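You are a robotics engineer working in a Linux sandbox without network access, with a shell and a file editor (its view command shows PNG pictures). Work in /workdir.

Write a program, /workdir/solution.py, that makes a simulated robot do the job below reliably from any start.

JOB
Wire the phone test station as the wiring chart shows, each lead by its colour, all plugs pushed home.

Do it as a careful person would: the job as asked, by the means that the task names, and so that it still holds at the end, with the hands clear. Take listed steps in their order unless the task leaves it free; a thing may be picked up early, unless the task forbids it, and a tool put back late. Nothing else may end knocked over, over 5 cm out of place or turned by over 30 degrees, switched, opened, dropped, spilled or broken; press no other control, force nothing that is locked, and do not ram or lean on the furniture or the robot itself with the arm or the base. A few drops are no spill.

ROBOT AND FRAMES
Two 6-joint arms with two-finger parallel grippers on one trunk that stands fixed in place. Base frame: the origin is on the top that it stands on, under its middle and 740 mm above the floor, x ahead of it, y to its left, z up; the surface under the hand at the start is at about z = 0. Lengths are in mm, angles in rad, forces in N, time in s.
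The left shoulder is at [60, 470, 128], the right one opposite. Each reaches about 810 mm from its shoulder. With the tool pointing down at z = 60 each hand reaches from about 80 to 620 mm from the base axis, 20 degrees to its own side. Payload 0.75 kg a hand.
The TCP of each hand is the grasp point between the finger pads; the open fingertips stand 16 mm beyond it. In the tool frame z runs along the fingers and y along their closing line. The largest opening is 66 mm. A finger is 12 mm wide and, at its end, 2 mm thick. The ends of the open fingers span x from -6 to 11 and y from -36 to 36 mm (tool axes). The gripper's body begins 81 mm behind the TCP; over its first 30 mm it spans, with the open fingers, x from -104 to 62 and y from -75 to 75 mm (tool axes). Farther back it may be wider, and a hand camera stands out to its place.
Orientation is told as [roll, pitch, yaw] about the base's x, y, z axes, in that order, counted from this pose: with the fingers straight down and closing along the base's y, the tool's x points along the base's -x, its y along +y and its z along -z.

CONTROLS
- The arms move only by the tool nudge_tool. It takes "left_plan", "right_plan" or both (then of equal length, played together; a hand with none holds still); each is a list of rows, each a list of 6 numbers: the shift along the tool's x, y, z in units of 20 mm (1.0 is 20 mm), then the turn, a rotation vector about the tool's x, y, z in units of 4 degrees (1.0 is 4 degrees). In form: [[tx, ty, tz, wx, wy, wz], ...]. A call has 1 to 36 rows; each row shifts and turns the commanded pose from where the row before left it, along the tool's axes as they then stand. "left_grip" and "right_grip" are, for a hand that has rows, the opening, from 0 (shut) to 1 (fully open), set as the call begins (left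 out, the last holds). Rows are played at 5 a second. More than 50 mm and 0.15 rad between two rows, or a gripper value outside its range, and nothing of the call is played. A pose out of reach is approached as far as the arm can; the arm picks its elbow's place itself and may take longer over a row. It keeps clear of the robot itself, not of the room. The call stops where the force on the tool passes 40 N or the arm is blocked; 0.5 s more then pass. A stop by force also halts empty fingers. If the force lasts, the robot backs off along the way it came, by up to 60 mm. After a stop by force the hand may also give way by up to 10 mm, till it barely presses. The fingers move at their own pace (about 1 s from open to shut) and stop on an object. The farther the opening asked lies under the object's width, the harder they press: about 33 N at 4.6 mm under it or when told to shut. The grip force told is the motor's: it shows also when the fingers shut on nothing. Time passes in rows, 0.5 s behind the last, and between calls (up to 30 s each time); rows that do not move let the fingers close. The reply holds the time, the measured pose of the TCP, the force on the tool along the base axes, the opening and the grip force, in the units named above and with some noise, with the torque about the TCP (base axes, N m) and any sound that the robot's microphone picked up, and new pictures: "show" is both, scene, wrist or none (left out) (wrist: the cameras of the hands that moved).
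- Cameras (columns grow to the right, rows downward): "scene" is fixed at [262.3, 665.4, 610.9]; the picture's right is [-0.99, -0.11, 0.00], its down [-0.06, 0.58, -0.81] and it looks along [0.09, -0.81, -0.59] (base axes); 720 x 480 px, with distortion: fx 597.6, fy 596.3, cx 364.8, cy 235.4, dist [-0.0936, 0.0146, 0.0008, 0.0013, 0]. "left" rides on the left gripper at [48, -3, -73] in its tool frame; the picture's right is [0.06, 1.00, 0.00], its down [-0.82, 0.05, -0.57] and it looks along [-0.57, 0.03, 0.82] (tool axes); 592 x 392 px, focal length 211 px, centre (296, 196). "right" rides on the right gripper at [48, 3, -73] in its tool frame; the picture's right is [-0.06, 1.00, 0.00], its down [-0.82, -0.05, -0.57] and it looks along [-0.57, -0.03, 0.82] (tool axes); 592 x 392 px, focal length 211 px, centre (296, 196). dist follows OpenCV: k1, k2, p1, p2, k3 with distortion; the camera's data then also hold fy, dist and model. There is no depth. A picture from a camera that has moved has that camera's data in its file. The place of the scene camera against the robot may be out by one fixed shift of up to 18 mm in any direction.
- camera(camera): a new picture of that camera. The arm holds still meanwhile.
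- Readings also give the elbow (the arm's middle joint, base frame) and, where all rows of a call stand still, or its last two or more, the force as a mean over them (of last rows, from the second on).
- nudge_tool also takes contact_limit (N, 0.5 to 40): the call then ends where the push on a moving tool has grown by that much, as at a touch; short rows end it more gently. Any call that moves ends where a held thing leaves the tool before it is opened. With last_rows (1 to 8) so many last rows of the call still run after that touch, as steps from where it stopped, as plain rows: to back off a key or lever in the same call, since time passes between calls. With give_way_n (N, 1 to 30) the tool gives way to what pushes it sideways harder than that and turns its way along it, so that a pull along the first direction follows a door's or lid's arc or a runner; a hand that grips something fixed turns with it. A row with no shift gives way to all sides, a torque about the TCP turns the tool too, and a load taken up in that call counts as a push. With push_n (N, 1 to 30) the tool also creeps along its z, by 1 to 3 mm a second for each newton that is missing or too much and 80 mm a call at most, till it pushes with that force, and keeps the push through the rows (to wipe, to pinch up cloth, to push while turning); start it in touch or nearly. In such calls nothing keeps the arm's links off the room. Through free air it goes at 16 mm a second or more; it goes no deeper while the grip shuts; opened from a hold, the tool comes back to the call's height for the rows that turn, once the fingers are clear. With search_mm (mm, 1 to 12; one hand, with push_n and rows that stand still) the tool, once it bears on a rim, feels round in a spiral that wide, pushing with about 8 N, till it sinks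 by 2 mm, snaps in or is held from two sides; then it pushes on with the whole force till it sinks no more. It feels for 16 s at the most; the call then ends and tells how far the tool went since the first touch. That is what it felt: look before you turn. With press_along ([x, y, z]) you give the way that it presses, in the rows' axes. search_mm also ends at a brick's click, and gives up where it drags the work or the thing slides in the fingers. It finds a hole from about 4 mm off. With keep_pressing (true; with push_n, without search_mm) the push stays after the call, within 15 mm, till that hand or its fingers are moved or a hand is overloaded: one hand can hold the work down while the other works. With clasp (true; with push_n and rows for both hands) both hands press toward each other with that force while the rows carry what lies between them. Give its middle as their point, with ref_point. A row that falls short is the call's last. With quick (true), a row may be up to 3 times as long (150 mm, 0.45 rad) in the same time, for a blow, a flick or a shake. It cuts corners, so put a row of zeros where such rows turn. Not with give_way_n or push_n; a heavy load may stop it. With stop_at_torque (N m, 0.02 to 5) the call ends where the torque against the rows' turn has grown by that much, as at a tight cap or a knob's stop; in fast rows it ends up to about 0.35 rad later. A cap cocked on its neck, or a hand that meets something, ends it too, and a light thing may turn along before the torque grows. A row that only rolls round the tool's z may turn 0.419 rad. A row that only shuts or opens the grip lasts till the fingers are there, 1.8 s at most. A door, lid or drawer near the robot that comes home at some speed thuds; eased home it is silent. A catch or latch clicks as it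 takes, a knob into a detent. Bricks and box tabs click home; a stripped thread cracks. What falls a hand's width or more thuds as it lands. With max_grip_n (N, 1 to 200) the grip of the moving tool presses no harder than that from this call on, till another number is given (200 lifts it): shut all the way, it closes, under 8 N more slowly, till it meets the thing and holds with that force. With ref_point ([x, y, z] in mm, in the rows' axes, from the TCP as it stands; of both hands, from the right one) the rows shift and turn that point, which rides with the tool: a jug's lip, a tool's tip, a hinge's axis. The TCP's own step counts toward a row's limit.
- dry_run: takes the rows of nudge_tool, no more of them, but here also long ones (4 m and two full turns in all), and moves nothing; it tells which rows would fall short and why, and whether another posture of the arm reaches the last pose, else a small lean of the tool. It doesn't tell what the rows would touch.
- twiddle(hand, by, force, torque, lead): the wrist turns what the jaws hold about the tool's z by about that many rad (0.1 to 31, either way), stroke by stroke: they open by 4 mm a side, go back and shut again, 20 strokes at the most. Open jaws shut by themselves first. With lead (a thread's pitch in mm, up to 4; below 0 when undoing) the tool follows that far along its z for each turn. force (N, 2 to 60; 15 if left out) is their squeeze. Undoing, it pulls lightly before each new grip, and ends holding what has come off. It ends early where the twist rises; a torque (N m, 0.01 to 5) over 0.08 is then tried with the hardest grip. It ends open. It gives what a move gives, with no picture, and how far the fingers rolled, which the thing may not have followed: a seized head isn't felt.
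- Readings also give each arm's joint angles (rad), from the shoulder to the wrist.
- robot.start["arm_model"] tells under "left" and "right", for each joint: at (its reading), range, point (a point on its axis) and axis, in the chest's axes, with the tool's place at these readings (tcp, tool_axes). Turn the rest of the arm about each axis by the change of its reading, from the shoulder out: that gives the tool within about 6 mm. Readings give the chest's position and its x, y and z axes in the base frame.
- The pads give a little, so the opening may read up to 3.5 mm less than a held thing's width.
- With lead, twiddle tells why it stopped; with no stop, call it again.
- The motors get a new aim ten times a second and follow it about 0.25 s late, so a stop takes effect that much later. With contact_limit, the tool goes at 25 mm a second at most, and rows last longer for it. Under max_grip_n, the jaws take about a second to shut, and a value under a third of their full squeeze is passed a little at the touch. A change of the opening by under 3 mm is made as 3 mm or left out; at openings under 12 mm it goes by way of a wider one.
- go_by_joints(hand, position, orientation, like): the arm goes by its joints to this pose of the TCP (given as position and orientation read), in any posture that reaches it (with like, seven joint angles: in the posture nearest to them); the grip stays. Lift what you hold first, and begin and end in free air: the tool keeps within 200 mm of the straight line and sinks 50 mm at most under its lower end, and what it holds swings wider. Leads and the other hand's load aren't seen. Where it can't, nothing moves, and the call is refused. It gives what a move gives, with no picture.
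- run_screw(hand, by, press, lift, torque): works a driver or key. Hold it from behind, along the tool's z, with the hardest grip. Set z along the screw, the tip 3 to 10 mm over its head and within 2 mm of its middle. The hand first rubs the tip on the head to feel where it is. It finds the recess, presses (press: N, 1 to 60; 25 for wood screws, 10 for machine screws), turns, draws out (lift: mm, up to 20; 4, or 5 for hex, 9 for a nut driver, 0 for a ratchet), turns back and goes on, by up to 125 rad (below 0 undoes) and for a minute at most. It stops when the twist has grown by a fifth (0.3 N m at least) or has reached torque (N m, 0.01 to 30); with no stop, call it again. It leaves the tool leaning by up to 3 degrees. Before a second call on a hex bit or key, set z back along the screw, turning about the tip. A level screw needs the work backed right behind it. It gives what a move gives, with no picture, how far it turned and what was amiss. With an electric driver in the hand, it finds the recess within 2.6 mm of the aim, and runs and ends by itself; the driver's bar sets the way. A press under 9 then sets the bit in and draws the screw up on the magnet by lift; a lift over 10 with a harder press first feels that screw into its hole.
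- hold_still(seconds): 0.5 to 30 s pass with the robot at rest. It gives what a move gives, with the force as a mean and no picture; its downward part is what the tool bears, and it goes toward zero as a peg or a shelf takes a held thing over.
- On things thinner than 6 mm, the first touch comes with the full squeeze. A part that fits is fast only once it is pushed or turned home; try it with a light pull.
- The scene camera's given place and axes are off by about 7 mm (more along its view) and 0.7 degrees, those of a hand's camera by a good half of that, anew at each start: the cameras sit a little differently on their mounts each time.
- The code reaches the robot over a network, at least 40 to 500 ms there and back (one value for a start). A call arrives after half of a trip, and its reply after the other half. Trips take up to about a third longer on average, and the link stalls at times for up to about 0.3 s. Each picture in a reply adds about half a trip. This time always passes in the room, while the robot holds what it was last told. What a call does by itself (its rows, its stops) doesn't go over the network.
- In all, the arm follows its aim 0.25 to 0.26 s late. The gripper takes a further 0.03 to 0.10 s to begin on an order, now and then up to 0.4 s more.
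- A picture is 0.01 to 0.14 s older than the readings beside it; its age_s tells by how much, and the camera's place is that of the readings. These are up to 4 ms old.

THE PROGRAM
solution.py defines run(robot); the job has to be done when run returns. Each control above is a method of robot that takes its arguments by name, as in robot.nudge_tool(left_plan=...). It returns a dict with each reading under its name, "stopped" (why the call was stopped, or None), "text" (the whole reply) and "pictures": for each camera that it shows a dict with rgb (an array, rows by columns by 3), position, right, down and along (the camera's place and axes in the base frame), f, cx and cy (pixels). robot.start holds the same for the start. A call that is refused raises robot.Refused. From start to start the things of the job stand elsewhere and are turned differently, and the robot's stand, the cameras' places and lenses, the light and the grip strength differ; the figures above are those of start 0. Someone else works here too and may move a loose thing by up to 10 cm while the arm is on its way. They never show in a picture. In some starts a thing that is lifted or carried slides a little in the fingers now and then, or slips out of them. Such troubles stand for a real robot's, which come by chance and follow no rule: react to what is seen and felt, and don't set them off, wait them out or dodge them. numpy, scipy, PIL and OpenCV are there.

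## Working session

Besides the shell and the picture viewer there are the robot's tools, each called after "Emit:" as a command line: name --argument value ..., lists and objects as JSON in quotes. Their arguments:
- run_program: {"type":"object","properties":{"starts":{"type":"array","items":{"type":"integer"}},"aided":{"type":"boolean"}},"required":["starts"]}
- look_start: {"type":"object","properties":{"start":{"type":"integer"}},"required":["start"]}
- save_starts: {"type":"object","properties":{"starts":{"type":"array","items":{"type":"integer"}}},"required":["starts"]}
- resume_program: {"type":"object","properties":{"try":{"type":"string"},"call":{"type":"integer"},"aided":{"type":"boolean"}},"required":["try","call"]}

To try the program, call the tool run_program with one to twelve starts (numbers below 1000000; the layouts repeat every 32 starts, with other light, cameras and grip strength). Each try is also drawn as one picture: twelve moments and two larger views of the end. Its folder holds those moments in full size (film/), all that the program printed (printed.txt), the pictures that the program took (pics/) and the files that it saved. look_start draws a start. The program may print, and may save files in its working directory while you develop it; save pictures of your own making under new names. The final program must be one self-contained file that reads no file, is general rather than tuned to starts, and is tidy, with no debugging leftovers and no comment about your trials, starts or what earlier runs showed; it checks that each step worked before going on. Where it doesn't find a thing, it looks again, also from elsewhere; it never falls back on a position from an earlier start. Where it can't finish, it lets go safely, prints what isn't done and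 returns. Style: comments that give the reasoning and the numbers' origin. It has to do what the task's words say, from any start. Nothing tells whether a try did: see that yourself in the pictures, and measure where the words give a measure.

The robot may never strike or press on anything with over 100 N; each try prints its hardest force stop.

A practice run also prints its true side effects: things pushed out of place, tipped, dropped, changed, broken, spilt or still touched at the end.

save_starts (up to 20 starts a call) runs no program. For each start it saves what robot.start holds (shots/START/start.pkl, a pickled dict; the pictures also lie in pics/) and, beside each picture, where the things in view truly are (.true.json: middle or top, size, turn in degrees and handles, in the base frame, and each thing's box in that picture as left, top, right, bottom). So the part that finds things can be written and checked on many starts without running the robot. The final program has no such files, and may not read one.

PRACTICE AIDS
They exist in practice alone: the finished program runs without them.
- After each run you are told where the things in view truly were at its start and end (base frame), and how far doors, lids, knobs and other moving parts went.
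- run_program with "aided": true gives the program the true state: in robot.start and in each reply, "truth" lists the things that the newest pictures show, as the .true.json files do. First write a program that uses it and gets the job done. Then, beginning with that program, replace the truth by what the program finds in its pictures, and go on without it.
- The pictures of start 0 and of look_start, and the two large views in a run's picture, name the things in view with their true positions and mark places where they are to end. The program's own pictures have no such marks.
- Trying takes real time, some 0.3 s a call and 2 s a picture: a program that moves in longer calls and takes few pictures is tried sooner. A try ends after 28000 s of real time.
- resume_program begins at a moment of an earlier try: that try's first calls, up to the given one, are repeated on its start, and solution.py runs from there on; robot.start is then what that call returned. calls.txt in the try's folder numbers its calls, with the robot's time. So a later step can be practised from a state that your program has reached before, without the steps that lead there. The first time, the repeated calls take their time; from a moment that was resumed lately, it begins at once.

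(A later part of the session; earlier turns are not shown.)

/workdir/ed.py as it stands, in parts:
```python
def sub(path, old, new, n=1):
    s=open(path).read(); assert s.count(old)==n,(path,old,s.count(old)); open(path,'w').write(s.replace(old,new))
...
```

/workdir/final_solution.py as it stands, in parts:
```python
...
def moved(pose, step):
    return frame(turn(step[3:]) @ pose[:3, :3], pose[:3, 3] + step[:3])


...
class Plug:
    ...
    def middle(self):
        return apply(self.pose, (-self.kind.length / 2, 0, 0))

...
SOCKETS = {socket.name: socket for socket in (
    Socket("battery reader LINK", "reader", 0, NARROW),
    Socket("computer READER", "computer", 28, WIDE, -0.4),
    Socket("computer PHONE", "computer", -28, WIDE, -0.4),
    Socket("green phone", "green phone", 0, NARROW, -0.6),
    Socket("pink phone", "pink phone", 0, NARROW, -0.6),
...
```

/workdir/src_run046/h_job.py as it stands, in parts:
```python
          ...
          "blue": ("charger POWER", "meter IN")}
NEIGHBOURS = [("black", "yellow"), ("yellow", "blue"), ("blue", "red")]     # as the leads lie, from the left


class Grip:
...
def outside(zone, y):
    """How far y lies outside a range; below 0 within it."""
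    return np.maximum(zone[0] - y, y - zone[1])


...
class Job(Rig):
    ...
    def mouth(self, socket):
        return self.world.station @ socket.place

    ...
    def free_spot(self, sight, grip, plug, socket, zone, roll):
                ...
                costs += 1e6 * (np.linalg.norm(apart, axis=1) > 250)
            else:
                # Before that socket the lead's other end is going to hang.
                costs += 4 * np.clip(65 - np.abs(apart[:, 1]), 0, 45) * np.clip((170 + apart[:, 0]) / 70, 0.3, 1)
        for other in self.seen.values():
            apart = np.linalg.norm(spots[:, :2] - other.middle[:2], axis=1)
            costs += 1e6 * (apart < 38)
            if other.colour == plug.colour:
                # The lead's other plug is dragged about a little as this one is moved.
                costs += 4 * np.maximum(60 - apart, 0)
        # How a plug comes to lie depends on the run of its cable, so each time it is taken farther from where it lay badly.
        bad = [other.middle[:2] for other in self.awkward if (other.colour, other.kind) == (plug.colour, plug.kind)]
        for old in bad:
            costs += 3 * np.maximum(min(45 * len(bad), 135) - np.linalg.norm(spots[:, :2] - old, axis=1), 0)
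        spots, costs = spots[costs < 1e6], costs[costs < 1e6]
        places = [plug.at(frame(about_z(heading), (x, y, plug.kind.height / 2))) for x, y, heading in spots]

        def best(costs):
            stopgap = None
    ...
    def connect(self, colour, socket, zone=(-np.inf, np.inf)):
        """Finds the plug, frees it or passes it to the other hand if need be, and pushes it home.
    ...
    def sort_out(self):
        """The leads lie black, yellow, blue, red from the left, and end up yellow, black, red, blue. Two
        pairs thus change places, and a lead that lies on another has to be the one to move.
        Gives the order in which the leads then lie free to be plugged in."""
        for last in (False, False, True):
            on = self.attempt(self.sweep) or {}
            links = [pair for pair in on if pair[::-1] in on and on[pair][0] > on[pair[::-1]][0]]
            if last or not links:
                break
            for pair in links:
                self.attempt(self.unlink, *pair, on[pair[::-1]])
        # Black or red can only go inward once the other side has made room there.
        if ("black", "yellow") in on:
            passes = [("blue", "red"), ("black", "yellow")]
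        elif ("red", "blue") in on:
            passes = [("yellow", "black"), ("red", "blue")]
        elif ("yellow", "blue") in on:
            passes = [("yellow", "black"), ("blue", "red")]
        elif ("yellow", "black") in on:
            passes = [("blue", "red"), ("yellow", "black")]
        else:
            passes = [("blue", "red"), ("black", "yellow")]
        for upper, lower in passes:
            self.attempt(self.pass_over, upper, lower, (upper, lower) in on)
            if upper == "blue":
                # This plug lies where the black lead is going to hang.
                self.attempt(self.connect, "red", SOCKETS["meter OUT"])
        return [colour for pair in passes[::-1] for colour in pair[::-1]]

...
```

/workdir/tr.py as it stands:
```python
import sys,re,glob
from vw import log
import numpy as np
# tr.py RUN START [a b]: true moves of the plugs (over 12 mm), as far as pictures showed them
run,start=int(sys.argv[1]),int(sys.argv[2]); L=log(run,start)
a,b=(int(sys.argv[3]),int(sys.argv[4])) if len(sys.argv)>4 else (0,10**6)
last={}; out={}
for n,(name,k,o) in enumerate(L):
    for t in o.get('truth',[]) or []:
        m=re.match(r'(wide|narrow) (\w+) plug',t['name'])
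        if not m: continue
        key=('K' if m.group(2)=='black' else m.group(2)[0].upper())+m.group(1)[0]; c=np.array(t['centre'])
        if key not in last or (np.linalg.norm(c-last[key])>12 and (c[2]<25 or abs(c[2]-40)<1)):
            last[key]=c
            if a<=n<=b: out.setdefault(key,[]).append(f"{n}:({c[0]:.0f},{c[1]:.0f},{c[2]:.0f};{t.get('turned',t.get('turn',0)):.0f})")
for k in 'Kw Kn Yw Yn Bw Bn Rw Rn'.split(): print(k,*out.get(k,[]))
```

View /workdir/view/a.png

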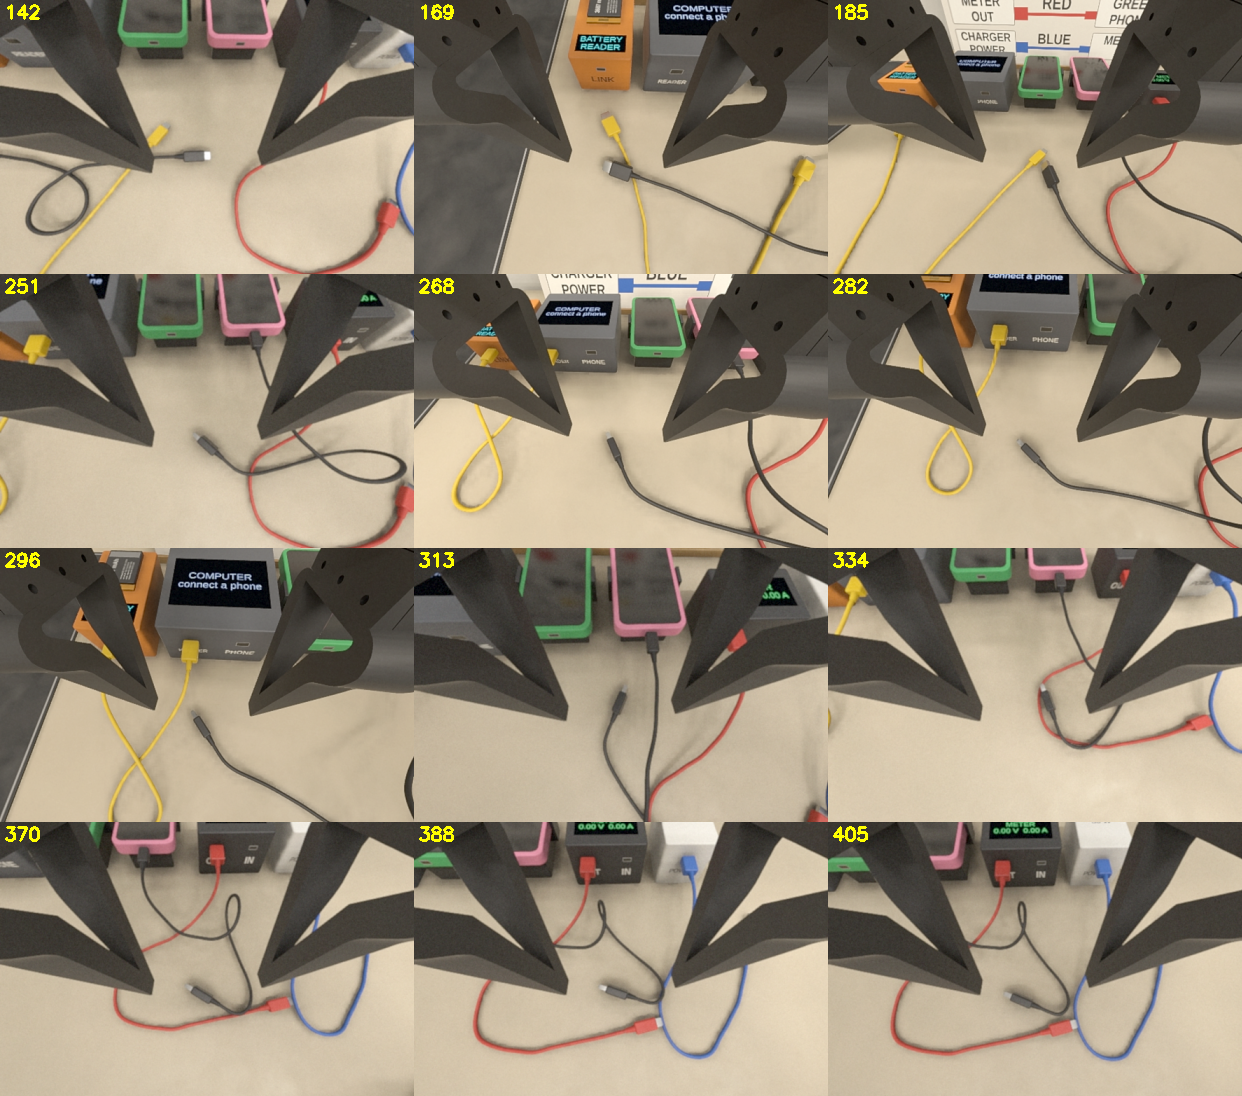

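```bash
cd /workdir && for d in 043_start192 044_start234 046_start311 045_start286 045_start287 044_start241 045_start281 045_start284 046_start316 046_start312; do echo "== $d $(grep -A3 'black pink phone' runs/$d/notes.txt | grep 'black pink\|spot' | cut -c1-48 | tr '\n' ';')"; done; grep -n "zone" src/h_job.py
```

```text
== 043_start192 197 black pink phone [403. 136.] 8 merit 0.81 cr;   spot [334.  -9.] 0;215 black pink phone [335.  -5.] -33 merit 0.92 ;
== 044_start234 202 black pink phone [294. 120.] -29 merit 0.9 c;   spot [286.  24.] 0;219 black pink phone [288.  30.] -28 merit 0.94 ;
== 046_start311 224 black pink phone [216. 134.] -12 merit 0.75 ;   spot [168. -35.] -23;240 black pink phone [170. -33.] -42 merit 0.81 ;
== 045_start286 218 black pink phone [263. 177.] -19 merit 0.87 ;   spot [264.  18.] 0;234 black pink phone [268.  19.] -29 merit 0.92 ;
== 045_start287 188 black pink phone [290. 131.] 4 merit 0.74 cr;   spot [283.  26.] 0;206 black pink phone [288.  28.] -13 merit 0.96 ;
== 044_start241 130 black pink phone [354. 159.] -2 merit 0.96 c;   spot [334. -23.] 0;150 black pink phone [340. -22.] -26 merit 0.96 ;
== 045_start281 96 black pink phone [287. 190.] 31 merit 0.91 cr;   spot [230. -55.] 0;114 black pink phone [239. -55.] -19 merit 0.85 ;
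== 045_start284 204 black pink phone [292. 160.] -19 merit 0.8 c;   spot [269. -82.] -23;218 black pink phone [294. 163.] -18 merit 0.87 ;   spot [269. -72.] 0;236 black pink phone [273. -71.] -22 merit 0.91 ;
== 046_start316 94 black pink phone [293. 160.] -19 merit 0.88 c;   spot [270. -83.] -23;113 black pink phone [280. -79.] -78 merit 0.75 ;
== 046_start312 140 black pink phone [320. 212.] -35 merit 0.87 ;   spot [320. -21.] 0;158 black pink phone [325. -17.] -22 merit 0.93 ;
43:def outside(zone, y):
45:    return np.maximum(zone[0] - y, y - zone[1])
200:    def free_spot(self, sight, grip, plug, socket, zone, roll):
202:        If this hand can reach that far, its y is within `zone`."""
207:        short = outside(zone, spots[:, 1])
235:                if stopgap and costs[k] > 1e4 and outside(zone, stopgap.pose[1, 3]) <= 0:
659:    def connect(self, colour, socket, zone=(-np.inf, np.inf)):
661:        Where the socket's y is not within `zone`, the plug is only laid down in the zone."""
663:        near, roll, parking = None, 0.0, outside(zone, mouth[1]) > 0
672:                if parking and outside(zone, plug.middle[1]) < 12:
679:                note(self.robot.n, colour, socket.name, plug.middle[:2].round(), round(np.degrees(plug.heading)), "merit", round(plug.merit, 2), "crossed", round(self.crossed(sight, clutter, plug.foot, -plug.kind.length - 3, plug.kind.nose, plug.kind.width / 2 + 7)), grip and (grip.hand.side, grip.lean, round(grip.roll, 2)), "PARK %s" % np.round(zone) if parking else "")
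682:                    grip = self.shifting_grip(sight, clutter, plug, trail, np.clip(mouth[1], *zone), shun)
686:                    spot = self.free_spot(sight, grip, plug, socket, zone, roll)
688:                    if parking and outside(zone, spot.middle[1]) > max(12, outside(zone, plug.middle[1]) - 25):
690:                        return      # the zone is out of reach
705:                    spot = self.free_spot(sight, grip, plug, socket, zone, roll)
708:                if np.isfinite(zone).any() and abs(toward[1] - plug.middle[1]) > 80:
```

```bash
cd /workdir && python3 - <<'E'
from ed import *
sub(h,'''                # The lead's other plug is dragged about a little as this one is moved.
                costs += 4 * np.maximum(60 - apart, 0)
''','''                # The lead's other plug is dragged about a little as this one is moved. Let go at a
                # stretch, the lead curls and turns its plugs over.
                costs += 4 * np.maximum(60 - apart, 0) + 2 * np.maximum(apart - 180, 0) * (zone == ANYWHERE)
''')
sub(h,'''    def connect(self, colour, socket, zone=(-np.inf, np.inf)):''','''    def connect(self, colour, socket, zone=ANYWHERE):''')
sub(h,'''        near, roll, parking = None, 0.0, outside(zone, mouth[1]) > 0
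''','''        near, roll, passing, parking = None, 0.0, zone != ANYWHERE, outside(zone, mouth[1]) > 0
        zone = zone if parking else ANYWHERE
''')
sub(h,'''                if np.isfinite(zone).any() and abs(toward[1] - plug.middle[1]) > 80:''','''                if (parking or passing and not spot) and abs(toward[1] - plug.middle[1]) > 80:''')
sub(h,'''     # as the leads lie, from the left
''','''     # as the leads lie, from the left
ANYWHERE = (-np.inf, np.inf)    # a zone is a range of y
''')
sub(h,'''        elif ("yellow", "black") in on:
            passes''','''        elif ("yellow", "black") in on or self.mouth(SOCKETS["pink phone"])[1, 3] < -75:
            # With the station to the right, the left hand has room to lay yellow aside, and hardly any for black.
            passes''')
E
grep -n "sorted(.*way \*" src/h_job.py; sh build.sh; for s in 396 428 460 492 346 378 348 380 345 337 344 410; do echo -n "$s:$((s%32)) "; done
```

```text
745:        return sorted(sockets, key=lambda socket: -way * places[socket] if socket in places else np.inf)
795:            inner, outer = sorted(places, key=lambda socket: way * places[socket])
797:            self.connect(colour, outer, sorted(places[inner] + way * np.array([40, 85])))
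811:            self.connect(upper, socket, sorted((way * limit, way * np.inf)))
396:12 428:12 460:12 492:12 346:26 378:26 348:28 380:28 345:25 337:17 344:24 410:26 
```

Emit:
run_program --starts '[396,428,460,492,346,378,348,380,345,337,344,410]' --aided true

```text
start 396: the program ran to its end; ended at 784 s after 351 calls; force stops 0; side effects: none; picture: runs/047_start396/film.png
truly, at the start (base frame, mm): yellow test lead middle [269.0, 45.0, 3.0]; wide yellow plug middle [385.0, 6.0, 5.0], turned -126.0 degrees; narrow yellow plug middle [342.0, -50.0, 4.0], turned -125.0 degrees; black test lead middle [278.0, 125.0, 3.0]; wide black plug middle [368.0, 205.0, 5.0], turned -65.0 degrees; narrow black plug middle [398.0, 142.0, 4.0], turned -65.0 degrees; red test lead middle [165.0, -195.0, 2.0]; wide red plug middle [281.0, -231.0, 5.0], turned -124.0 degrees; narrow red plug middle [240.0, -289.0, 4.0], turned -124.0 degrees; blue test lead middle [217.0, -77.0, 2.0]; wide blue plug middle [335.0, -103.0, 5.0], turned -119.0 degrees; narrow blue plug middle [300.0, -164.0, 4.0], turned -119.0 degrees; wiring chart middle [667.0, -74.0, 162.0], turned -91.0 degrees
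truly, at the end (base frame, mm): yellow test lead middle [325.0, 142.0, 22.0]; wide yellow plug middle [430.0, 98.0, 40.0], turned -90.0 degrees; narrow yellow plug middle [429.0, 185.0, 40.0], turned -90.0 degrees; black test lead middle [324.0, -54.0, 19.0]; wide black plug middle [430.0, 42.0, 40.0], turned -90.0 degrees; narrow black plug middle [429.0, -150.0, 40.0], turned -90.0 degrees; red test lead middle [340.0, -146.0, 31.0]; wide red plug middle [430.0, -241.0, 40.0], turned -91.0 degrees; narrow red plug middle [429.0, -50.0, 40.0], turned -90.0 degrees; blue test lead middle [325.0, -323.0, 21.0]; wide blue plug middle [431.0, -365.0, 40.0], turned -90.0 degrees; narrow blue plug middle [429.0, -289.0, 40.0], turned -90.0 degrees; yellow cloth middle [381.0, 523.0, 25.0], its own corners [[423.0, 411.0, 3.0], [407.0, 519.0, 11.0], [269.0, 598.0, 3.0], [467.0, 587.0, 3.0]], 27% lying open
home 8 calls 351

start 428: the program ran to its end; ended at 868 s after 342 calls; force stops 0; side effects: none; picture: runs/047_start428/film.png
truly, at the start (base frame, mm): yellow test lead middle [269.0, 45.0, 3.0]; wide yellow plug middle [385.0, 5.0, 5.0], turned -126.0 degrees; narrow yellow plug middle [342.0, -50.0, 4.0], turned -125.0 degrees; black test lead middle [278.0, 125.0, 3.0]; wide black plug middle [368.0, 205.0, 5.0], turned -65.0 degrees; narrow black plug middle [398.0, 142.0, 4.0], turned -65.0 degrees; red test lead middle [165.0, -195.0, 2.0]; wide red plug middle [280.0, -232.0, 5.0], turned -124.0 degrees; narrow red plug middle [240.0, -289.0, 4.0], turned -124.0 degrees; blue test lead middle [217.0, -77.0, 2.0]; wide blue plug middle [335.0, -103.0, 5.0], turned -119.0 degrees; narrow blue plug middle [300.0, -164.0,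 4.0], turned -119.0 degrees; wiring chart middle [667.0, -74.0, 162.0], turned -91.0 degrees
truly, at the end (base frame, mm): yellow test lead middle [325.0, 141.0, 23.0]; wide yellow plug middle [430.0, 98.0, 40.0], turned -91.0 degrees; narrow yellow plug middle [429.0, 185.0, 40.0], turned -90.0 degrees; black test lead middle [324.0, -54.0, 19.0]; wide black plug middle [430.0, 42.0, 40.0], turned -90.0 degrees; narrow black plug middle [429.0, -150.0, 40.0], turned -90.0 degrees; red test lead middle [340.0, -141.0, 34.0]; wide red plug middle [430.0, -241.0, 40.0], turned -90.0 degrees; narrow red plug middle [429.0, -50.0, 40.0], turned -90.0 degrees; blue test lead middle [325.0, -323.0, 21.0]; wide blue plug middle [430.0, -365.0, 40.0], turned -90.0 degrees; narrow blue plug middle [429.0, -289.0, 40.0], turned -90.0 degrees
home 8 calls 342

start 460: the program ran to its end; ended at 796 s after 332 calls; force stops 0; side effects: none; picture: runs/047_start460/film.png
truly, at the start (base frame, mm): yellow test lead middle [269.0, 45.0, 3.0]; wide yellow plug middle [385.0, 5.0, 5.0], turned -126.0 degrees; narrow yellow plug middle [342.0, -50.0, 4.0], turned -125.0 degrees; black test lead middle [278.0, 125.0, 3.0]; wide black plug middle [368.0, 205.0, 5.0], turned -65.0 degrees; narrow black plug middle [398.0, 142.0, 4.0], turned -65.0 degrees; red test lead middle [165.0, -195.0, 2.0]; wide red plug middle [280.0, -232.0, 5.0], turned -124.0 degrees; narrow red plug middle [240.0, -289.0, 4.0], turned -124.0 degrees; blue test lead middle [217.0, -77.0, 2.0]; wide blue plug middle [335.0, -103.0, 5.0], turned -119.0 degrees; narrow blue plug middle [300.0, -164.0, 4.0], turned -119.0 degrees; wiring chart middle [667.0, -74.0, 162.0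], turned -91.0 degrees
truly, at the end (base frame, mm): yellow test lead middle [326.0, 142.0, 22.0]; wide yellow plug middle [430.0, 98.0, 40.0], turned -90.0 degrees; narrow yellow plug middle [429.0, 185.0, 40.0], turned -90.0 degrees; black test lead middle [324.0, -54.0, 19.0]; wide black plug middle [430.0, 42.0, 40.0], turned -90.0 degrees; narrow black plug middle [429.0, -150.0, 40.0], turned -90.0 degrees; red test lead middle [339.0, -146.0, 31.0]; wide red plug middle [430.0, -241.0, 40.0], turned -90.0 degrees; narrow red plug middle [429.0, -50.0, 39.0], turned -90.0 degrees; blue test lead middle [325.0, -322.0, 21.0]; wide blue plug middle [430.0, -365.0, 40.0], turned -90.0 degrees; narrow blue plug middle [429.0, -289.0, 40.0], turned -90.0 degrees; yellow cloth middle [382.0, 523.0, 25.0], its own corners [[423.0, 411.0, 3.0], [407.0, 519.0, 11.0], [269.0, 598.0, 3.0], [467.0, 587.0, 3.0]], 27% lying open
home 8 calls 332

start 492: the program ran to its end; ended at 873 s after 400 calls; force stops 0; side effects: none; picture: runs/047_start492/film.png
truly, at the start (base frame, mm): yellow test lead middle [269.0, 45.0, 3.0]; wide yellow plug middle [385.0, 5.0, 5.0], turned -126.0 degrees; narrow yellow plug middle [342.0, -50.0, 4.0], turned -125.0 degrees; black test lead middle [278.0, 125.0, 3.0]; wide black plug middle [368.0, 205.0, 5.0], turned -65.0 degrees; narrow black plug middle [398.0, 142.0, 4.0], turned -65.0 degrees; red test lead middle [165.0, -195.0, 2.0]; wide red plug middle [280.0, -232.0, 5.0], turned -124.0 degrees; narrow red plug middle [240.0, -289.0, 4.0], turned -124.0 degrees; blue test lead middle [217.0, -77.0, 2.0]; wide blue plug middle [335.0, -103.0, 5.0], turned -119.0 degrees; narrow blue plug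 middle [300.0, -164.0, 4.0], turned -119.0 degrees; wiring chart middle [667.0, -74.0, 162.0], turned -91.0 degrees
truly, at the end (base frame, mm): yellow test lead middle [326.0, 141.0, 22.0]; wide yellow plug middle [430.0, 98.0, 40.0], turned -90.0 degrees; narrow yellow plug middle [429.0, 185.0, 40.0], turned -90.0 degrees; black test lead middle [324.0, -54.0, 19.0]; wide black plug middle [430.0, 42.0, 40.0], turned -89.0 degrees; narrow black plug middle [429.0, -150.0, 40.0], turned -90.0 degrees; red test lead middle [344.0, -136.0, 32.0]; wide red plug middle [430.0, -241.0, 40.0], turned -91.0 degrees; narrow red plug middle [429.0, -50.0, 40.0], turned -90.0 degrees; blue test lead middle [325.0, -323.0, 22.0]; wide blue plug middle [430.0, -365.0, 40.0], turned -90.0 degrees; narrow blue plug middle [429.0, -289.0, 40.0], turned -90.0 degrees; yellow cloth middle [382.0, 523.0, 25.0], its own corners [[423.0, 411.0, 3.0], [407.0, 519.0, 11.0], [269.0, 598.0, 3.0], [467.0, 587.0, 3.0]], 27% lying open
home 8 calls 400

start 346: the program ran to its end; ended at 867 s after 408 calls; force stops 0; side effects: none; picture: runs/047_start346/film.png
truly, at the start (base frame, mm): yellow test lead middle [246.0, 4.0, 2.0]; wide yellow plug middle [333.0, 58.0, 5.0], turned -53.0 degrees; narrow yellow plug middle [374.0, 1.0, 4.0], turned -53.0 degrees; black test lead middle [217.0, 254.0, 2.0]; wide black plug middle [335.0, 225.0, 5.0], turned -121.0 degrees; narrow black plug middle [298.0, 165.0, 4.0], turned -121.0 degrees; red test lead middle [209.0, -231.0, 2.0]; wide red plug middle [327.0, -202.0, 5.0], turned -93.0 degrees; narrow red plug middle [322.0, -272.0, 4.0], turned -93.0 degrees; blue test lead middle [173.0, -58.0,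 2.0]; wide blue plug middle [295.0, -62.0, 5.0], turned -109.0 degrees; narrow blue plug middle [271.0, -128.0, 4.0], turned -109.0 degrees; wiring chart middle [609.0, -51.0, 162.0], turned -87.0 degrees
truly, at the end (base frame, mm): yellow test lead middle [282.0, 167.0, 26.0]; wide yellow plug middle [380.0, 148.0, 40.0], turned -90.0 degrees; narrow yellow plug middle [379.0, 235.0, 42.0], turned -90.0 degrees; black test lead middle [274.0, -5.0, 21.0]; wide black plug middle [380.0, 92.0, 41.0], turned -90.0 degrees; narrow black plug middle [379.0, -100.0, 40.0], turned -90.0 degrees; red test lead middle [292.0, -98.0, 28.0]; wide red plug middle [380.0, -191.0, 40.0], turned -90.0 degrees; narrow red plug middle [379.0, 0.0, 40.0], turned -90.0 degrees; blue test lead middle [275.0, -269.0, 22.0]; wide blue plug middle [380.0, -315.0, 40.0], turned -91.0 degrees; narrow blue plug middle [379.0, -239.0, 40.0], turned -90.0 degrees; yellow cloth middle [332.0, 573.0, 25.0], its own corners [[373.0, 461.0, 3.0], [357.0, 569.0, 11.0], [219.0, 648.0, 3.0], [417.0, 637.0, 3.0]], 27% lying open
home 8 calls 408

start 378: the program ran to its end; ended at 748 s after 366 calls; force stops 0; side effects: none; picture: runs/047_start378/film.png
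truly, at the start (base frame, mm): yellow test lead middle [246.0, 4.0, 2.0]; wide yellow plug middle [333.0, 58.0, 5.0], turned -53.0 degrees; narrow yellow plug middle [374.0, 1.0, 4.0], turned -53.0 degrees; black test lead middle [217.0, 254.0, 2.0]; wide black plug middle [335.0, 225.0, 5.0], turned -121.0 degrees; narrow black plug middle [298.0, 165.0, 4.0], turned -121.0 degrees; red test lead middle [209.0, -231.0, 2.0]; wide red plug middle [327.0, -202.0, 5.0], turned -93.0 degrees; narrow red plug middle [322.0, -272.0, 4.0], turned -93.0 degrees; blue test lead middle [173.0, -58.0, 2.0]; wide blue plug middle [295.0, -62.0, 5.0], turned -109.0 degrees; narrow blue plug middle [271.0, -128.0, 4.0], turned -109.0 degrees; wiring chart middle [609.0, -51.0, 162.0], turned -87.0 degrees
truly, at the end (base frame, mm): yellow test lead middle [283.0, 166.0, 21.0]; wide yellow plug middle [380.0, 148.0, 40.0], turned -89.0 degrees; narrow yellow plug middle [379.0, 235.0, 40.0], turned -90.0 degrees; black test lead middle [274.0, -3.0, 20.0]; wide black plug middle [380.0, 92.0, 40.0], turned -90.0 degrees; narrow black plug middle [379.0, -99.0, 40.0], turned -92.0 degrees; red test lead middle [294.0, -98.0, 26.0]; wide red plug middle [380.0, -191.0, 40.0], turned -91.0 degrees; narrow red plug middle [379.0, 0.0, 40.0], turned -90.0 degrees; blue test lead middle [275.0, -269.0, 21.0]; wide blue plug middle [380.0, -315.0, 40.0], turned -90.0 degrees; narrow blue plug middle [379.0, -239.0, 40.0], turned -90.0 degrees
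home 8 calls 366

start 348: the program ran to its end; ended at 642 s after 300 calls; force stops 0; side effects: none; picture: runs/047_start348/film.png
truly, at the start (base frame, mm): yellow test lead middle [203.0, 24.0, 2.0]; wide yellow plug middle [314.0, 58.0, 5.0], turned -82.0 degrees; narrow yellow plug middle [322.0, -11.0, 4.0], turned -82.0 degrees; black test lead middle [189.0, 231.0, 2.0]; wide black plug middle [310.0, 228.0, 5.0], turned -108.0 degrees; narrow black plug middle [287.0, 162.0, 4.0], turned -108.0 degrees; red test lead middle [181.0, -276.0, 2.0]; wide red plug middle [262.0, -185.0, 5.0], turned -59.0 degrees; narrow red plug middle [298.0, -246.0, 4.0], turned -59.0 degrees; blue test lead middle [108.0, -83.0, 2.0]; wide blue plug middle [212.0, -21.0, 5.0], turned -76.0 degrees; narrow blue plug middle [228.0, -89.0, 4.0], turned -76.0 degrees; wiring chart middle [614.0, 32.0, 162.0], turned -90.0 degrees
truly, at the end (base frame, mm): yellow test lead middle [275.0, 191.0, 21.0]; wide yellow plug middle [380.0, 148.0, 40.0], turned -90.0 degrees; narrow yellow plug middle [379.0, 235.0, 40.0], turned -90.0 degrees; black test lead middle [274.0, -4.0, 20.0]; wide black plug middle [380.0, 92.0, 39.0], turned -90.0 degrees; narrow black plug middle [379.0, -100.0, 40.0], turned -90.0 degrees; red test lead middle [290.0, -99.0, 30.0]; wide red plug middle [381.0, -191.0, 40.0], turned -90.0 degrees; narrow red plug middle [379.0, 0.0, 40.0], turned -90.0 degrees; blue test lead middle [275.0, -271.0, 21.0]; wide blue plug middle [380.0, -314.0, 40.0], turned -91.0 degrees; narrow blue plug middle [379.0, -239.0, 40.0], turned -90.0 degrees
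home 8 calls 300

start 380: the program ran to its end; ended at 994 s after 427 calls; force stops 0; side effects: none; picture: runs/047_start380/film.png
truly, at the start (base frame, mm): yellow test lead middle [203.0, 24.0, 2.0]; wide yellow plug middle [314.0, 58.0, 5.0], turned -82.0 degrees; narrow yellow plug middle [322.0, -11.0, 4.0], turned -82.0 degrees; black test lead middle [189.0, 231.0, 2.0]; wide black plug middle [310.0, 228.0, 5.0], turned -108.0 degrees; narrow black plug middle [287.0, 162.0, 4.0], turned -108.0 degrees; red test lead middle [181.0, -276.0, 2.0]; wide red plug middle [262.0, -185.0, 5.0], turned -59.0 degrees; narrow red plug middle [298.0, -246.0, 4.0], turned -59.0 degrees; blue test lead middle [108.0, -83.0, 2.0]; wide blue plug middle [212.0, -21.0, 5.0], turned -76.0 degrees; narrow blue plug middle [228.0, -89.0, 4.0], turned -76.0 degrees; wiring chart middle [614.0, 31.0, 162.0], turned -90.0 degrees
truly, at the end (base frame, mm): yellow test lead middle [278.0, 180.0, 20.0]; wide yellow plug middle [380.0, 148.0, 40.0], turned -91.0 degrees; narrow yellow plug middle [379.0, 235.0, 40.0], turned -90.0 degrees; black test lead middle [274.0, -5.0, 21.0]; wide black plug middle [380.0, 92.0, 41.0], turned -90.0 degrees; narrow black plug middle [379.0, -100.0, 40.0], turned -90.0 degrees; red test lead middle [291.0, -99.0, 29.0]; wide red plug middle [380.0, -191.0, 40.0], turned -90.0 degrees; narrow red plug middle [379.0, 0.0, 40.0], turned -90.0 degrees; blue test lead middle [275.0, -273.0, 21.0]; wide blue plug middle [380.0, -315.0, 40.0], turned -90.0 degrees; narrow blue plug middle [379.0, -239.0, 40.0], turned -90.0 degrees; yellow cloth middle [332.0, 573.0, 25.0], its own corners [[373.0, 461.0, 3.0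], [357.0, 569.0, 11.0], [219.0, 648.0, 3.0], [417.0, 637.0, 3.0]], 27% lying open
home 8 calls 427

start 345: the program ran to its end; ended at 656 s after 322 calls; force stops 0; side effects: none; picture: runs/047_start345/film.png
truly, at the start (base frame, mm): yellow test lead middle [145.0, 1.0, 2.0]; wide yellow plug middle [231.0, 87.0, 5.0], turned -62.0 degrees; narrow yellow plug middle [263.0, 25.0, 4.0], turned -62.0 degrees; black test lead middle [172.0, 160.0, 2.0]; wide black plug middle [255.0, 250.0, 5.0], turned -59.0 degrees; narrow black plug middle [289.0, 189.0, 4.0], turned -59.0 degrees; red test lead middle [56.0, -102.0, 2.0]; wide red plug middle [178.0, -100.0, 5.0], turned -106.0 degrees; narrow red plug middle [157.0, -167.0, 4.0], turned -106.0 degrees; blue test lead middle [168.0, -135.0, 5.0]; wide blue plug middle [268.0, -74.0, 5.0], turned -72.0 degrees; narrow blue plug middle [289.0, -141.0, 4.0], turned -72.0 degrees; wiring chart middle [551.0, -91.0, 162.0], turned -95.0 degrees
truly, at the end (base frame, mm): yellow test lead middle [226.0, 184.0, 21.0]; wide yellow plug middle [330.0, 148.0, 40.0], turned -90.0 degrees; narrow yellow plug middle [329.0, 235.0, 40.0], turned -90.0 degrees; black test lead middle [224.0, -4.0, 20.0]; wide black plug middle [330.0, 92.0, 40.0], turned -90.0 degrees; narrow black plug middle [329.0, -100.0, 40.0], turned -90.0 degrees; red test lead middle [244.0, -98.0, 25.0]; wide red plug middle [330.0, -191.0, 40.0], turned -92.0 degrees; narrow red plug middle [329.0, 0.0, 40.0], turned -90.0 degrees; blue test lead middle [230.0, -285.0, 20.0]; wide blue plug middle [330.0, -315.0, 40.0], turned -90.0 degrees; narrow blue plug middle [329.0, -239.0, 39.0], turned -91.0 degrees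; yellow cloth middle [282.0, 573.0, 25.0], its own corners [[323.0, 461.0, 3.0], [307.0, 569.0, 11.0], [169.0, 648.0, 3.0], [367.0, 637.0, 3.0]], 27% lying open; wiring chart middle [551.0, -91.0, 162.0], turned -95.0 degrees
home 8 calls 322

start 337: the program ran to its end; ended at 638 s after 300 calls; force stops 0; side effects: none; picture: runs/047_start337/film.png
truly, at the start (base frame, mm): yellow test lead middle [231.0, 125.0, 3.0]; wide yellow plug middle [336.0, 96.0, 5.0], turned -125.0 degrees; narrow yellow plug middle [329.0, 44.0, 4.0], turned -119.0 degrees; black test lead middle [244.0, 202.0, 3.0]; wide black plug middle [368.0, 218.0, 5.0], turned -94.0 degrees; narrow black plug middle [351.0, 159.0, 4.0], turned -96.0 degrees; red test lead middle [171.0, -107.0, 2.0]; wide red plug middle [292.0, -93.0, 5.0], turned -100.0 degrees; narrow red plug middle [279.0, -161.0, 4.0], turned -100.0 degrees; blue test lead middle [232.0, -104.0, 3.0]; wide blue plug middle [324.0, -43.0, 5.0], turned -60.0 degrees; narrow blue plug middle [358.0, -105.0, 4.0], turned -60.0 degrees; wiring chart middle [670.0, -73.0, 162.0], turned -88.0 degrees
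truly, at the end (base frame, mm): yellow test lead middle [326.0, 194.0, 22.0]; wide yellow plug middle [430.0, 148.0, 40.0], turned -90.0 degrees; narrow yellow plug middle [429.0, 235.0, 40.0], turned -90.0 degrees; black test lead middle [325.0, -4.0, 19.0]; wide black plug middle [430.0, 92.0, 40.0], turned -90.0 degrees; narrow black plug middle [429.0, -100.0, 40.0], turned -90.0 degrees; red test lead middle [344.0, -98.0, 23.0]; wide red plug middle [430.0, -191.0, 40.0], turned -91.0 degrees; narrow red plug middle [429.0, 0.0, 40.0], turned -90.0 degrees; blue test lead middle [325.0, -275.0, 20.0]; wide blue plug middle [430.0, -315.0, 39.0], turned -90.0 degrees; narrow blue plug middle [429.0, -239.0, 40.0], turned -90.0 degrees; yellow cloth middle [381.0, 573.0, 25.0], its own corners [[423.0, 461.0, 3.0], [407.0, 569.0, 11.0], [269.0, 648.0, 3.0], [467.0, 637.0, 3.0]], 27% lying open
home 8 calls 300

start 344: the program ran to its end; ended at 1042 s after 507 calls; force stops 0; side effects: none; picture: runs/047_start344/film.png
truly, at the start (base frame, mm): yellow test lead middle [252.0, 36.0, 3.0]; wide yellow plug middle [330.0, 130.0, 5.0], turned -57.0 degrees; narrow yellow plug middle [368.0, 71.0, 4.0], turned -57.0 degrees; black test lead middle [243.0, 307.0, 2.0]; wide black plug middle [360.0, 269.0, 5.0], turned -125.0 degrees; narrow black plug middle [317.0, 214.0, 4.0], turned -125.0 degrees; red test lead middle [204.0, -233.0, 2.0]; wide red plug middle [286.0, -143.0, 5.0], turned -59.0 degrees; narrow red plug middle [321.0, -204.0, 4.0], turned -59.0 degrees; blue test lead middle [272.0, -54.0, 4.0]; wide blue plug middle [363.0, -6.0, 5.0], turned -60.0 degrees; narrow blue plug middle [397.0, -67.0, 4.0], turned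 -60.0 degrees; wiring chart middle [659.0, 72.0, 162.0], turned -92.0 degrees
truly, at the end (base frame, mm): yellow test lead middle [326.0, 240.0, 23.0]; wide yellow plug middle [430.0, 198.0, 40.0], turned -91.0 degrees; narrow yellow plug middle [429.0, 285.0, 41.0], turned -90.0 degrees; black test lead middle [324.0, 46.0, 19.0]; wide black plug middle [430.0, 142.0, 40.0], turned -89.0 degrees; narrow black plug middle [429.0, -49.0, 40.0], turned -93.0 degrees; red test lead middle [350.0, -39.0, 27.0]; wide red plug middle [430.0, -140.0, 40.0], turned -92.0 degrees; narrow red plug middle [429.0, 50.0, 40.0], turned -90.0 degrees; blue test lead middle [363.0, -176.0, 21.0]; wide blue plug middle [430.0, -264.0, 39.0], turned -92.0 degrees
home 8 calls 507

start 410: the program ran to its end; ended at 798 s after 368 calls; force stops 0; side effects: none; picture: runs/047_start410/film.png
truly, at the start (base frame, mm): yellow test lead middle [246.0, 4.0, 2.0]; wide yellow plug middle [333.0, 58.0, 5.0], turned -53.0 degrees; narrow yellow plug middle [374.0, 1.0, 4.0], turned -53.0 degrees; black test lead middle [217.0, 254.0, 2.0]; wide black plug middle [335.0, 225.0, 5.0], turned -121.0 degrees; narrow black plug middle [298.0, 165.0, 4.0], turned -121.0 degrees; red test lead middle [209.0, -231.0, 2.0]; wide red plug middle [327.0, -202.0, 5.0], turned -93.0 degrees; narrow red plug middle [322.0, -272.0, 4.0], turned -93.0 degrees; blue test lead middle [173.0, -58.0, 2.0]; wide blue plug middle [295.0, -62.0, 5.0], turned -109.0 degrees; narrow blue plug middle [271.0, -128.0, 4.0], turned -109.0 degrees; wiring chart middle [609.0, -51.0, 162.0], turned -87.0 degrees
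truly, at the end (base frame, mm): yellow test lead middle [281.0, 175.0, 23.0]; wide yellow plug middle [380.0, 148.0, 40.0], turned -90.0 degrees; narrow yellow plug middle [379.0, 235.0, 41.0], turned -89.0 degrees; black test lead middle [274.0, -3.0, 21.0]; wide black plug middle [380.0, 92.0, 41.0], turned -90.0 degrees; narrow black plug middle [379.0, -100.0, 40.0], turned -92.0 degrees; red test lead middle [292.0, -98.0, 28.0]; wide red plug middle [380.0, -191.0, 40.0], turned -91.0 degrees; narrow red plug middle [379.0, 0.0, 40.0], turned -90.0 degrees; blue test lead middle [275.0, -269.0, 21.0]; wide blue plug middle [380.0, -315.0, 40.0], turned -90.0 degrees; narrow blue plug middle [379.0, -239.0, 40.0], turned -90.0 degrees
home 8 calls 368
```

```bash
cd /workdir; cp -r src src_run047; python3 sm.py 47 344 380 346 492 378 | fold -w 230
```

```text
== 344 | S yellow/blue blue/yellow| 23 Y>battery c0 UNLINK| S blue/yellow| PASS blue red -237| 53 B>IN c0 P shift| 73 B>POWER c0 - +| 113 R>OUT c0 +| GATHER yellow 130.0 -30.0| 137 Y>battery c0 P shift| PASS black yellow 30| 160 K
>pink c0 shift| 175 K>pink c0 shift| 191 K>pink c0 shift| 206 K>pink c0 shift| 222 K>pink c0 shift| 239 K>pink c0 shift| 255 K>pink c7 +| 280 K>PHONE c0 P shift| 299 Y>READER c0 +| 321 Y>battery c0 - +| 353 K>PHONE c0 +| 385 R>gre
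en c112 shift| 401 R>green c0 shift| 417 R>green c0 shift| 433 R>green c0 - +| 472 B>IN c0 +| I 502 pink 0.59 1.0 -4
== 346 | S | PASS blue red -308| 20 B>IN c0 P shift| 39 B>POWER c0 +| 67 R>OUT c0 +| PASS yellow black 258| 95 Y>READER c0 P shift| 113 Y>battery c0 P shift shift-CABLE| 165 Y>it c0 w1.7| 178 K>pink c0 shift| 192 K>pink c0 shift| 
208 K>pink c0 +| 238 K>PHONE c0 +| 263 Y>READER c56 +| 287 Y>battery c33 shift-CABLE w1.4| 297 Y>battery c0 shift-CABLE w1.7| 307 Y>battery c0 shift-CABLE w1.7| 317 Y>battery c24 +| 346 R>green c0 +| 372 B>IN c0 +
== 378 | S | PASS blue red -308| 20 B>IN c0 P shift| 39 B>POWER c0 +| 63 R>OUT c0 +| PASS yellow black 258| 96 Y>READER c0 P shift| 113 Y>battery c0 P shift| 132 K>pink c0 shift| 146 K>pink c0 shift| 161 K>pink c0 +| 189 K>PHONE c
0 - +| 232 Y>READER c154 +| 260 Y>battery c38| 275 Y>battery c0 +| 303 R>green c0 +| 330 B>IN c0 +
== 380 | S | PASS blue red -279| 20 B>IN c0 P shift| 38 B>POWER c0 +| 62 R>OUT c0 +| PASS yellow black 261| 88 Y>READER c0 P shift| 106 Y>battery c0 P shift| 126 K>pink c0 shift| 142 K>pink c0 +| 168 K>PHONE c0 +| 195 Y>READER c10
8 +| 219 Y>battery c28 !223 the plug isn't where it was| 226 Y>battery c58 shift !230 the plug isn't where it was| 233 Y>battery c36 shift-CABLE w1.7| 243 Y>battery c0 - - - - - !304 the plug doesn't go in| 310 Y>battery c0 !321 t
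he plug doesn't sit well in the| 328 Y>battery c0 - +| 371 R>green c0 +| 393 B>IN c0 +
== 492 | S yellow/black black/yellow| 21 Y>READER c0 UNLINK| S black/yellow| PASS blue red -325| 49 B>IN c0 P shift| 68 B>POWER c0 +| 94 R>OUT c0 +| PASS black yellow -87| 127 K>pink c0 shift| 142 K>pink c0 +| 170 K>PHONE c0 P shi
ft| 187 K>PHONE c7 P shift| 208 Y>READER c0 +| 233 Y>battery c0 +| 261 K>PHONE c0 -| I 289 PHONE 0.39 3.7 0| I 290 PHONE 0.5 3.8 1| I 291 PHONE 0.3 4.0 1| 307 R>green c23 +| 336 B>IN c0 +| I 365 PHONE 0.45 1.8 0| I 366 PHONE 0.47 
1.7 0| I 367 PHONE 0.24 2.1 0| I 391 PHONE 0.41 1.3 1| I 392 PHONE 0.43 1.5 1| I 393 PHONE 0.25 1.2 1
```

```bash
cd /workdir && grep -A3 'black pink phone' runs/047_start344/notes.txt | grep 'black pink\|spot\|shift' | cut -c1-78 | tr '\n' ';' | fold -w 230; echo; grep -A3 'black pink phone' runs/047_start346/notes.txt | grep 'black pink\|spot\|shift' | cut -c1-78 | tr '\n' ';' | fold -w 230; echo; python3 tr.py 47 344 150 280 | head -2 | fold -w 230;  python3 tr.py 47 346 90 330 | head -4 | fold -w 230; sed -n '/^113 yellow/,/^178/p' runs/047_start346/notes.txt | grep -v "down\|saw" | cut -c1-90 | tr '\n' ';' | fold -w 230 | head -12
```

```text
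160 black pink phone [319. 212.] -35 merit 0.75 crossed 0 None ;   shift grip left 0.3 [-10.   0.] 1.0 41;   spot [262. 166.] 46;175 black pink phone [279. 169.] -6 merit 0.92 crossed 0 None ;   shift grip left 0.3 [-10.   0.] 1.0
 41;   spot [245. 125.] 23;191 black pink phone [257. 128.] -14 merit 0.89 crossed 0 None ;   shift grip left 0.3 [-10.   0.] 1.0 25;   spot [292. 166.] 46;206 black pink phone [302. 174.] 32 merit 0.86 crossed 0 None ;   shift gr
ip left 0.3 [-10.   0.] 1.0 25;   spot [232. 181.] 46;222 black pink phone [252. 182.] 27 merit 0.89 crossed 0 None ;   shift grip left 0.3 [-10.   0.] 1.0 25;   spot [245. 125.] 23;239 black pink phone [253. 127.] 9 merit 0.86 cr
ossed 0 None ;   shift grip left 0.3 [-10.   0.] 1.0 22;   spot [245.  50.] 23;255 black pink phone [253.  53.] -5 merit 0.91 crossed 7 ('right', 0.5, 0.0) ;
178 black pink phone [295. 163.] -27 merit 0.91 crossed 0 None ;   shift grip left 0.3 [-10.   0.] 1.0 24;   spot [250. 144.] 46;192 black pink phone [269. 151.] 11 merit 0.96 crossed 0 None ;   shift grip left 0.3 [-10.   0.] 1.0
 26;   spot [217.  47.] 0;208 black pink phone [225.  48.] -30 merit 0.97 crossed 0 ('right', 0.5, 0.0) ;
Kw 173:(341,262,5;0) 186:(326,256,5;0) 201:(314,250,5;0) 217:(287,237,5;0) 248:(275,233,5;0) 264:(263,207,10;0) 265:(268,185,5;0)
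Kn 170:(260,171,21;0) 172:(259,169,4;0) 173:(270,174,4;0) 186:(244,129,23;0) 188:(243,129,5;0) 199:(255,132,4;0) 201:(289,169,22;0) 203:(290,169,7;0) 217:(230,183,21;0) 219:(232,181,5;0) 221:(249,182,4;0) 234:(244,128,23;0) 236:(2
45,127,5;0) 249:(241,52,21;0) 251:(243,50,8;0)
Kw 190:(316,217,5;0) 205:(304,213,5;0) 220:(289,174,5;0) 224:(287,162,5;0)
Kn 187:(253,145,21;0) 189:(251,147,7;0) 190:(263,152,4;0) 202:(219,47,19;0) 204:(220,49,6;0) 223:(368,-99,40;0)
Yw 107:(314,288,23;0) 109:(312,288,8;0) 123:(312,315,12;0) 124:(265,303,5;0) 173:(236,306,5;0) 275:(353,148,40;0) 277:(369,148,40;0)
Yn 106:(351,25,6;0) 107:(327,82,4;0) 124:(206,356,21;0) 126:(206,356,6;0) 173:(182,318,8;0) 272:(191,326,20;0) 273:(207,316,8;0) 294:(249,270,7;0) 304:(282,227,7;0) 314:(314,187,12;0)
113 yellow battery reader LINK [320.  86.] -20 merit 0.86 crossed 0 None PARK [258.  inf];   shift grip left 0.3 [-10.   0.] 1.0 41;   spot [208. 354.] 46;   pull 6;   hover 115 0.92 [ 0.6 -0.6 -0.  -0.  -0.   0.2] (149, 175);   h
over 118 0.97 [-0.3 -0.1 -0.1  0.2  0.1 -0.1] (62, 82);   shut 121 11.3 [ 1.8  0.7 -0.1] [-0.7  0.8  4.5];   free 122 169 0.0;   swing [319.  86. 240.] [275. 193. 240.] [230. 300. 240.];   look 129 left [208. 354.] (21, 21);   loo
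k 130 left [320.  86.] (73, 94);   look 131 left [261. 302.] (58, 60);   look 132 left [206. 358.] (26, 26);   look 133 left [330.  48.] (100, 131);   look 134 left [330. 173.] (96, 128);   look 136 right [330. -77.] (125, 135);  
 look 138 left [210.  48.] (54, 64);   look 139 left [210. 173.] (58, 69);   look 140 left [207. 359.] (24, 24);   look 141 left [330. 298.] (51, 58);   look 143 right [210. -77.] (89, 89);   look 145 left [210. 298.] (53, 55);   
   relabel narrow;   look 146 left [209. 357.] (24, 24);   look 148 right [ 330. -202.] (124, 148);   look 149 right [ 210. -202.] (84, 91);   look 151 left [90. 48.] (0, 0);   look 152 left [ 90. 173.] (19, 20);   look 153 left [
263. 301.] (57, 61);   look 154 left [206. 358.] (24, 24);   look 156 right [ 90. -77.] (17, 18);   look 158 left [ 90. 298.] (0, 0);   look 160 right [ 330. -327.] (82, 87);   look 161 right [ 210. -327.] (57, 64);   look 162 rig
ht [  90. -202.] (23, 24);   look 163 right [ 330. -452.] (12, 13);   look 164 right [  90. -327.] (0, 0);   look 165 right [ 210. -452.] (8, 8);   shift grip left 0.05 [-90.  27.] 259.7 31;165 yellow stir it [207. 358.] STIR cros
sed 0;   cable 167 [0. 0. 0. 0. 0. 0.];   shut 172 1.7 [-0.1  0.3  0.8] [-1.3  1.9  7.1];   drag [-50.3 -22.1];   look 176 left [332. 223.] (118, 135);   look 177 left [294. 162.] (89, 114);   look 178 left [295. 162.] (97, 119);1
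78 black pink phone [295. 163.] -27 merit 0.91 crossed 0 None ;
```

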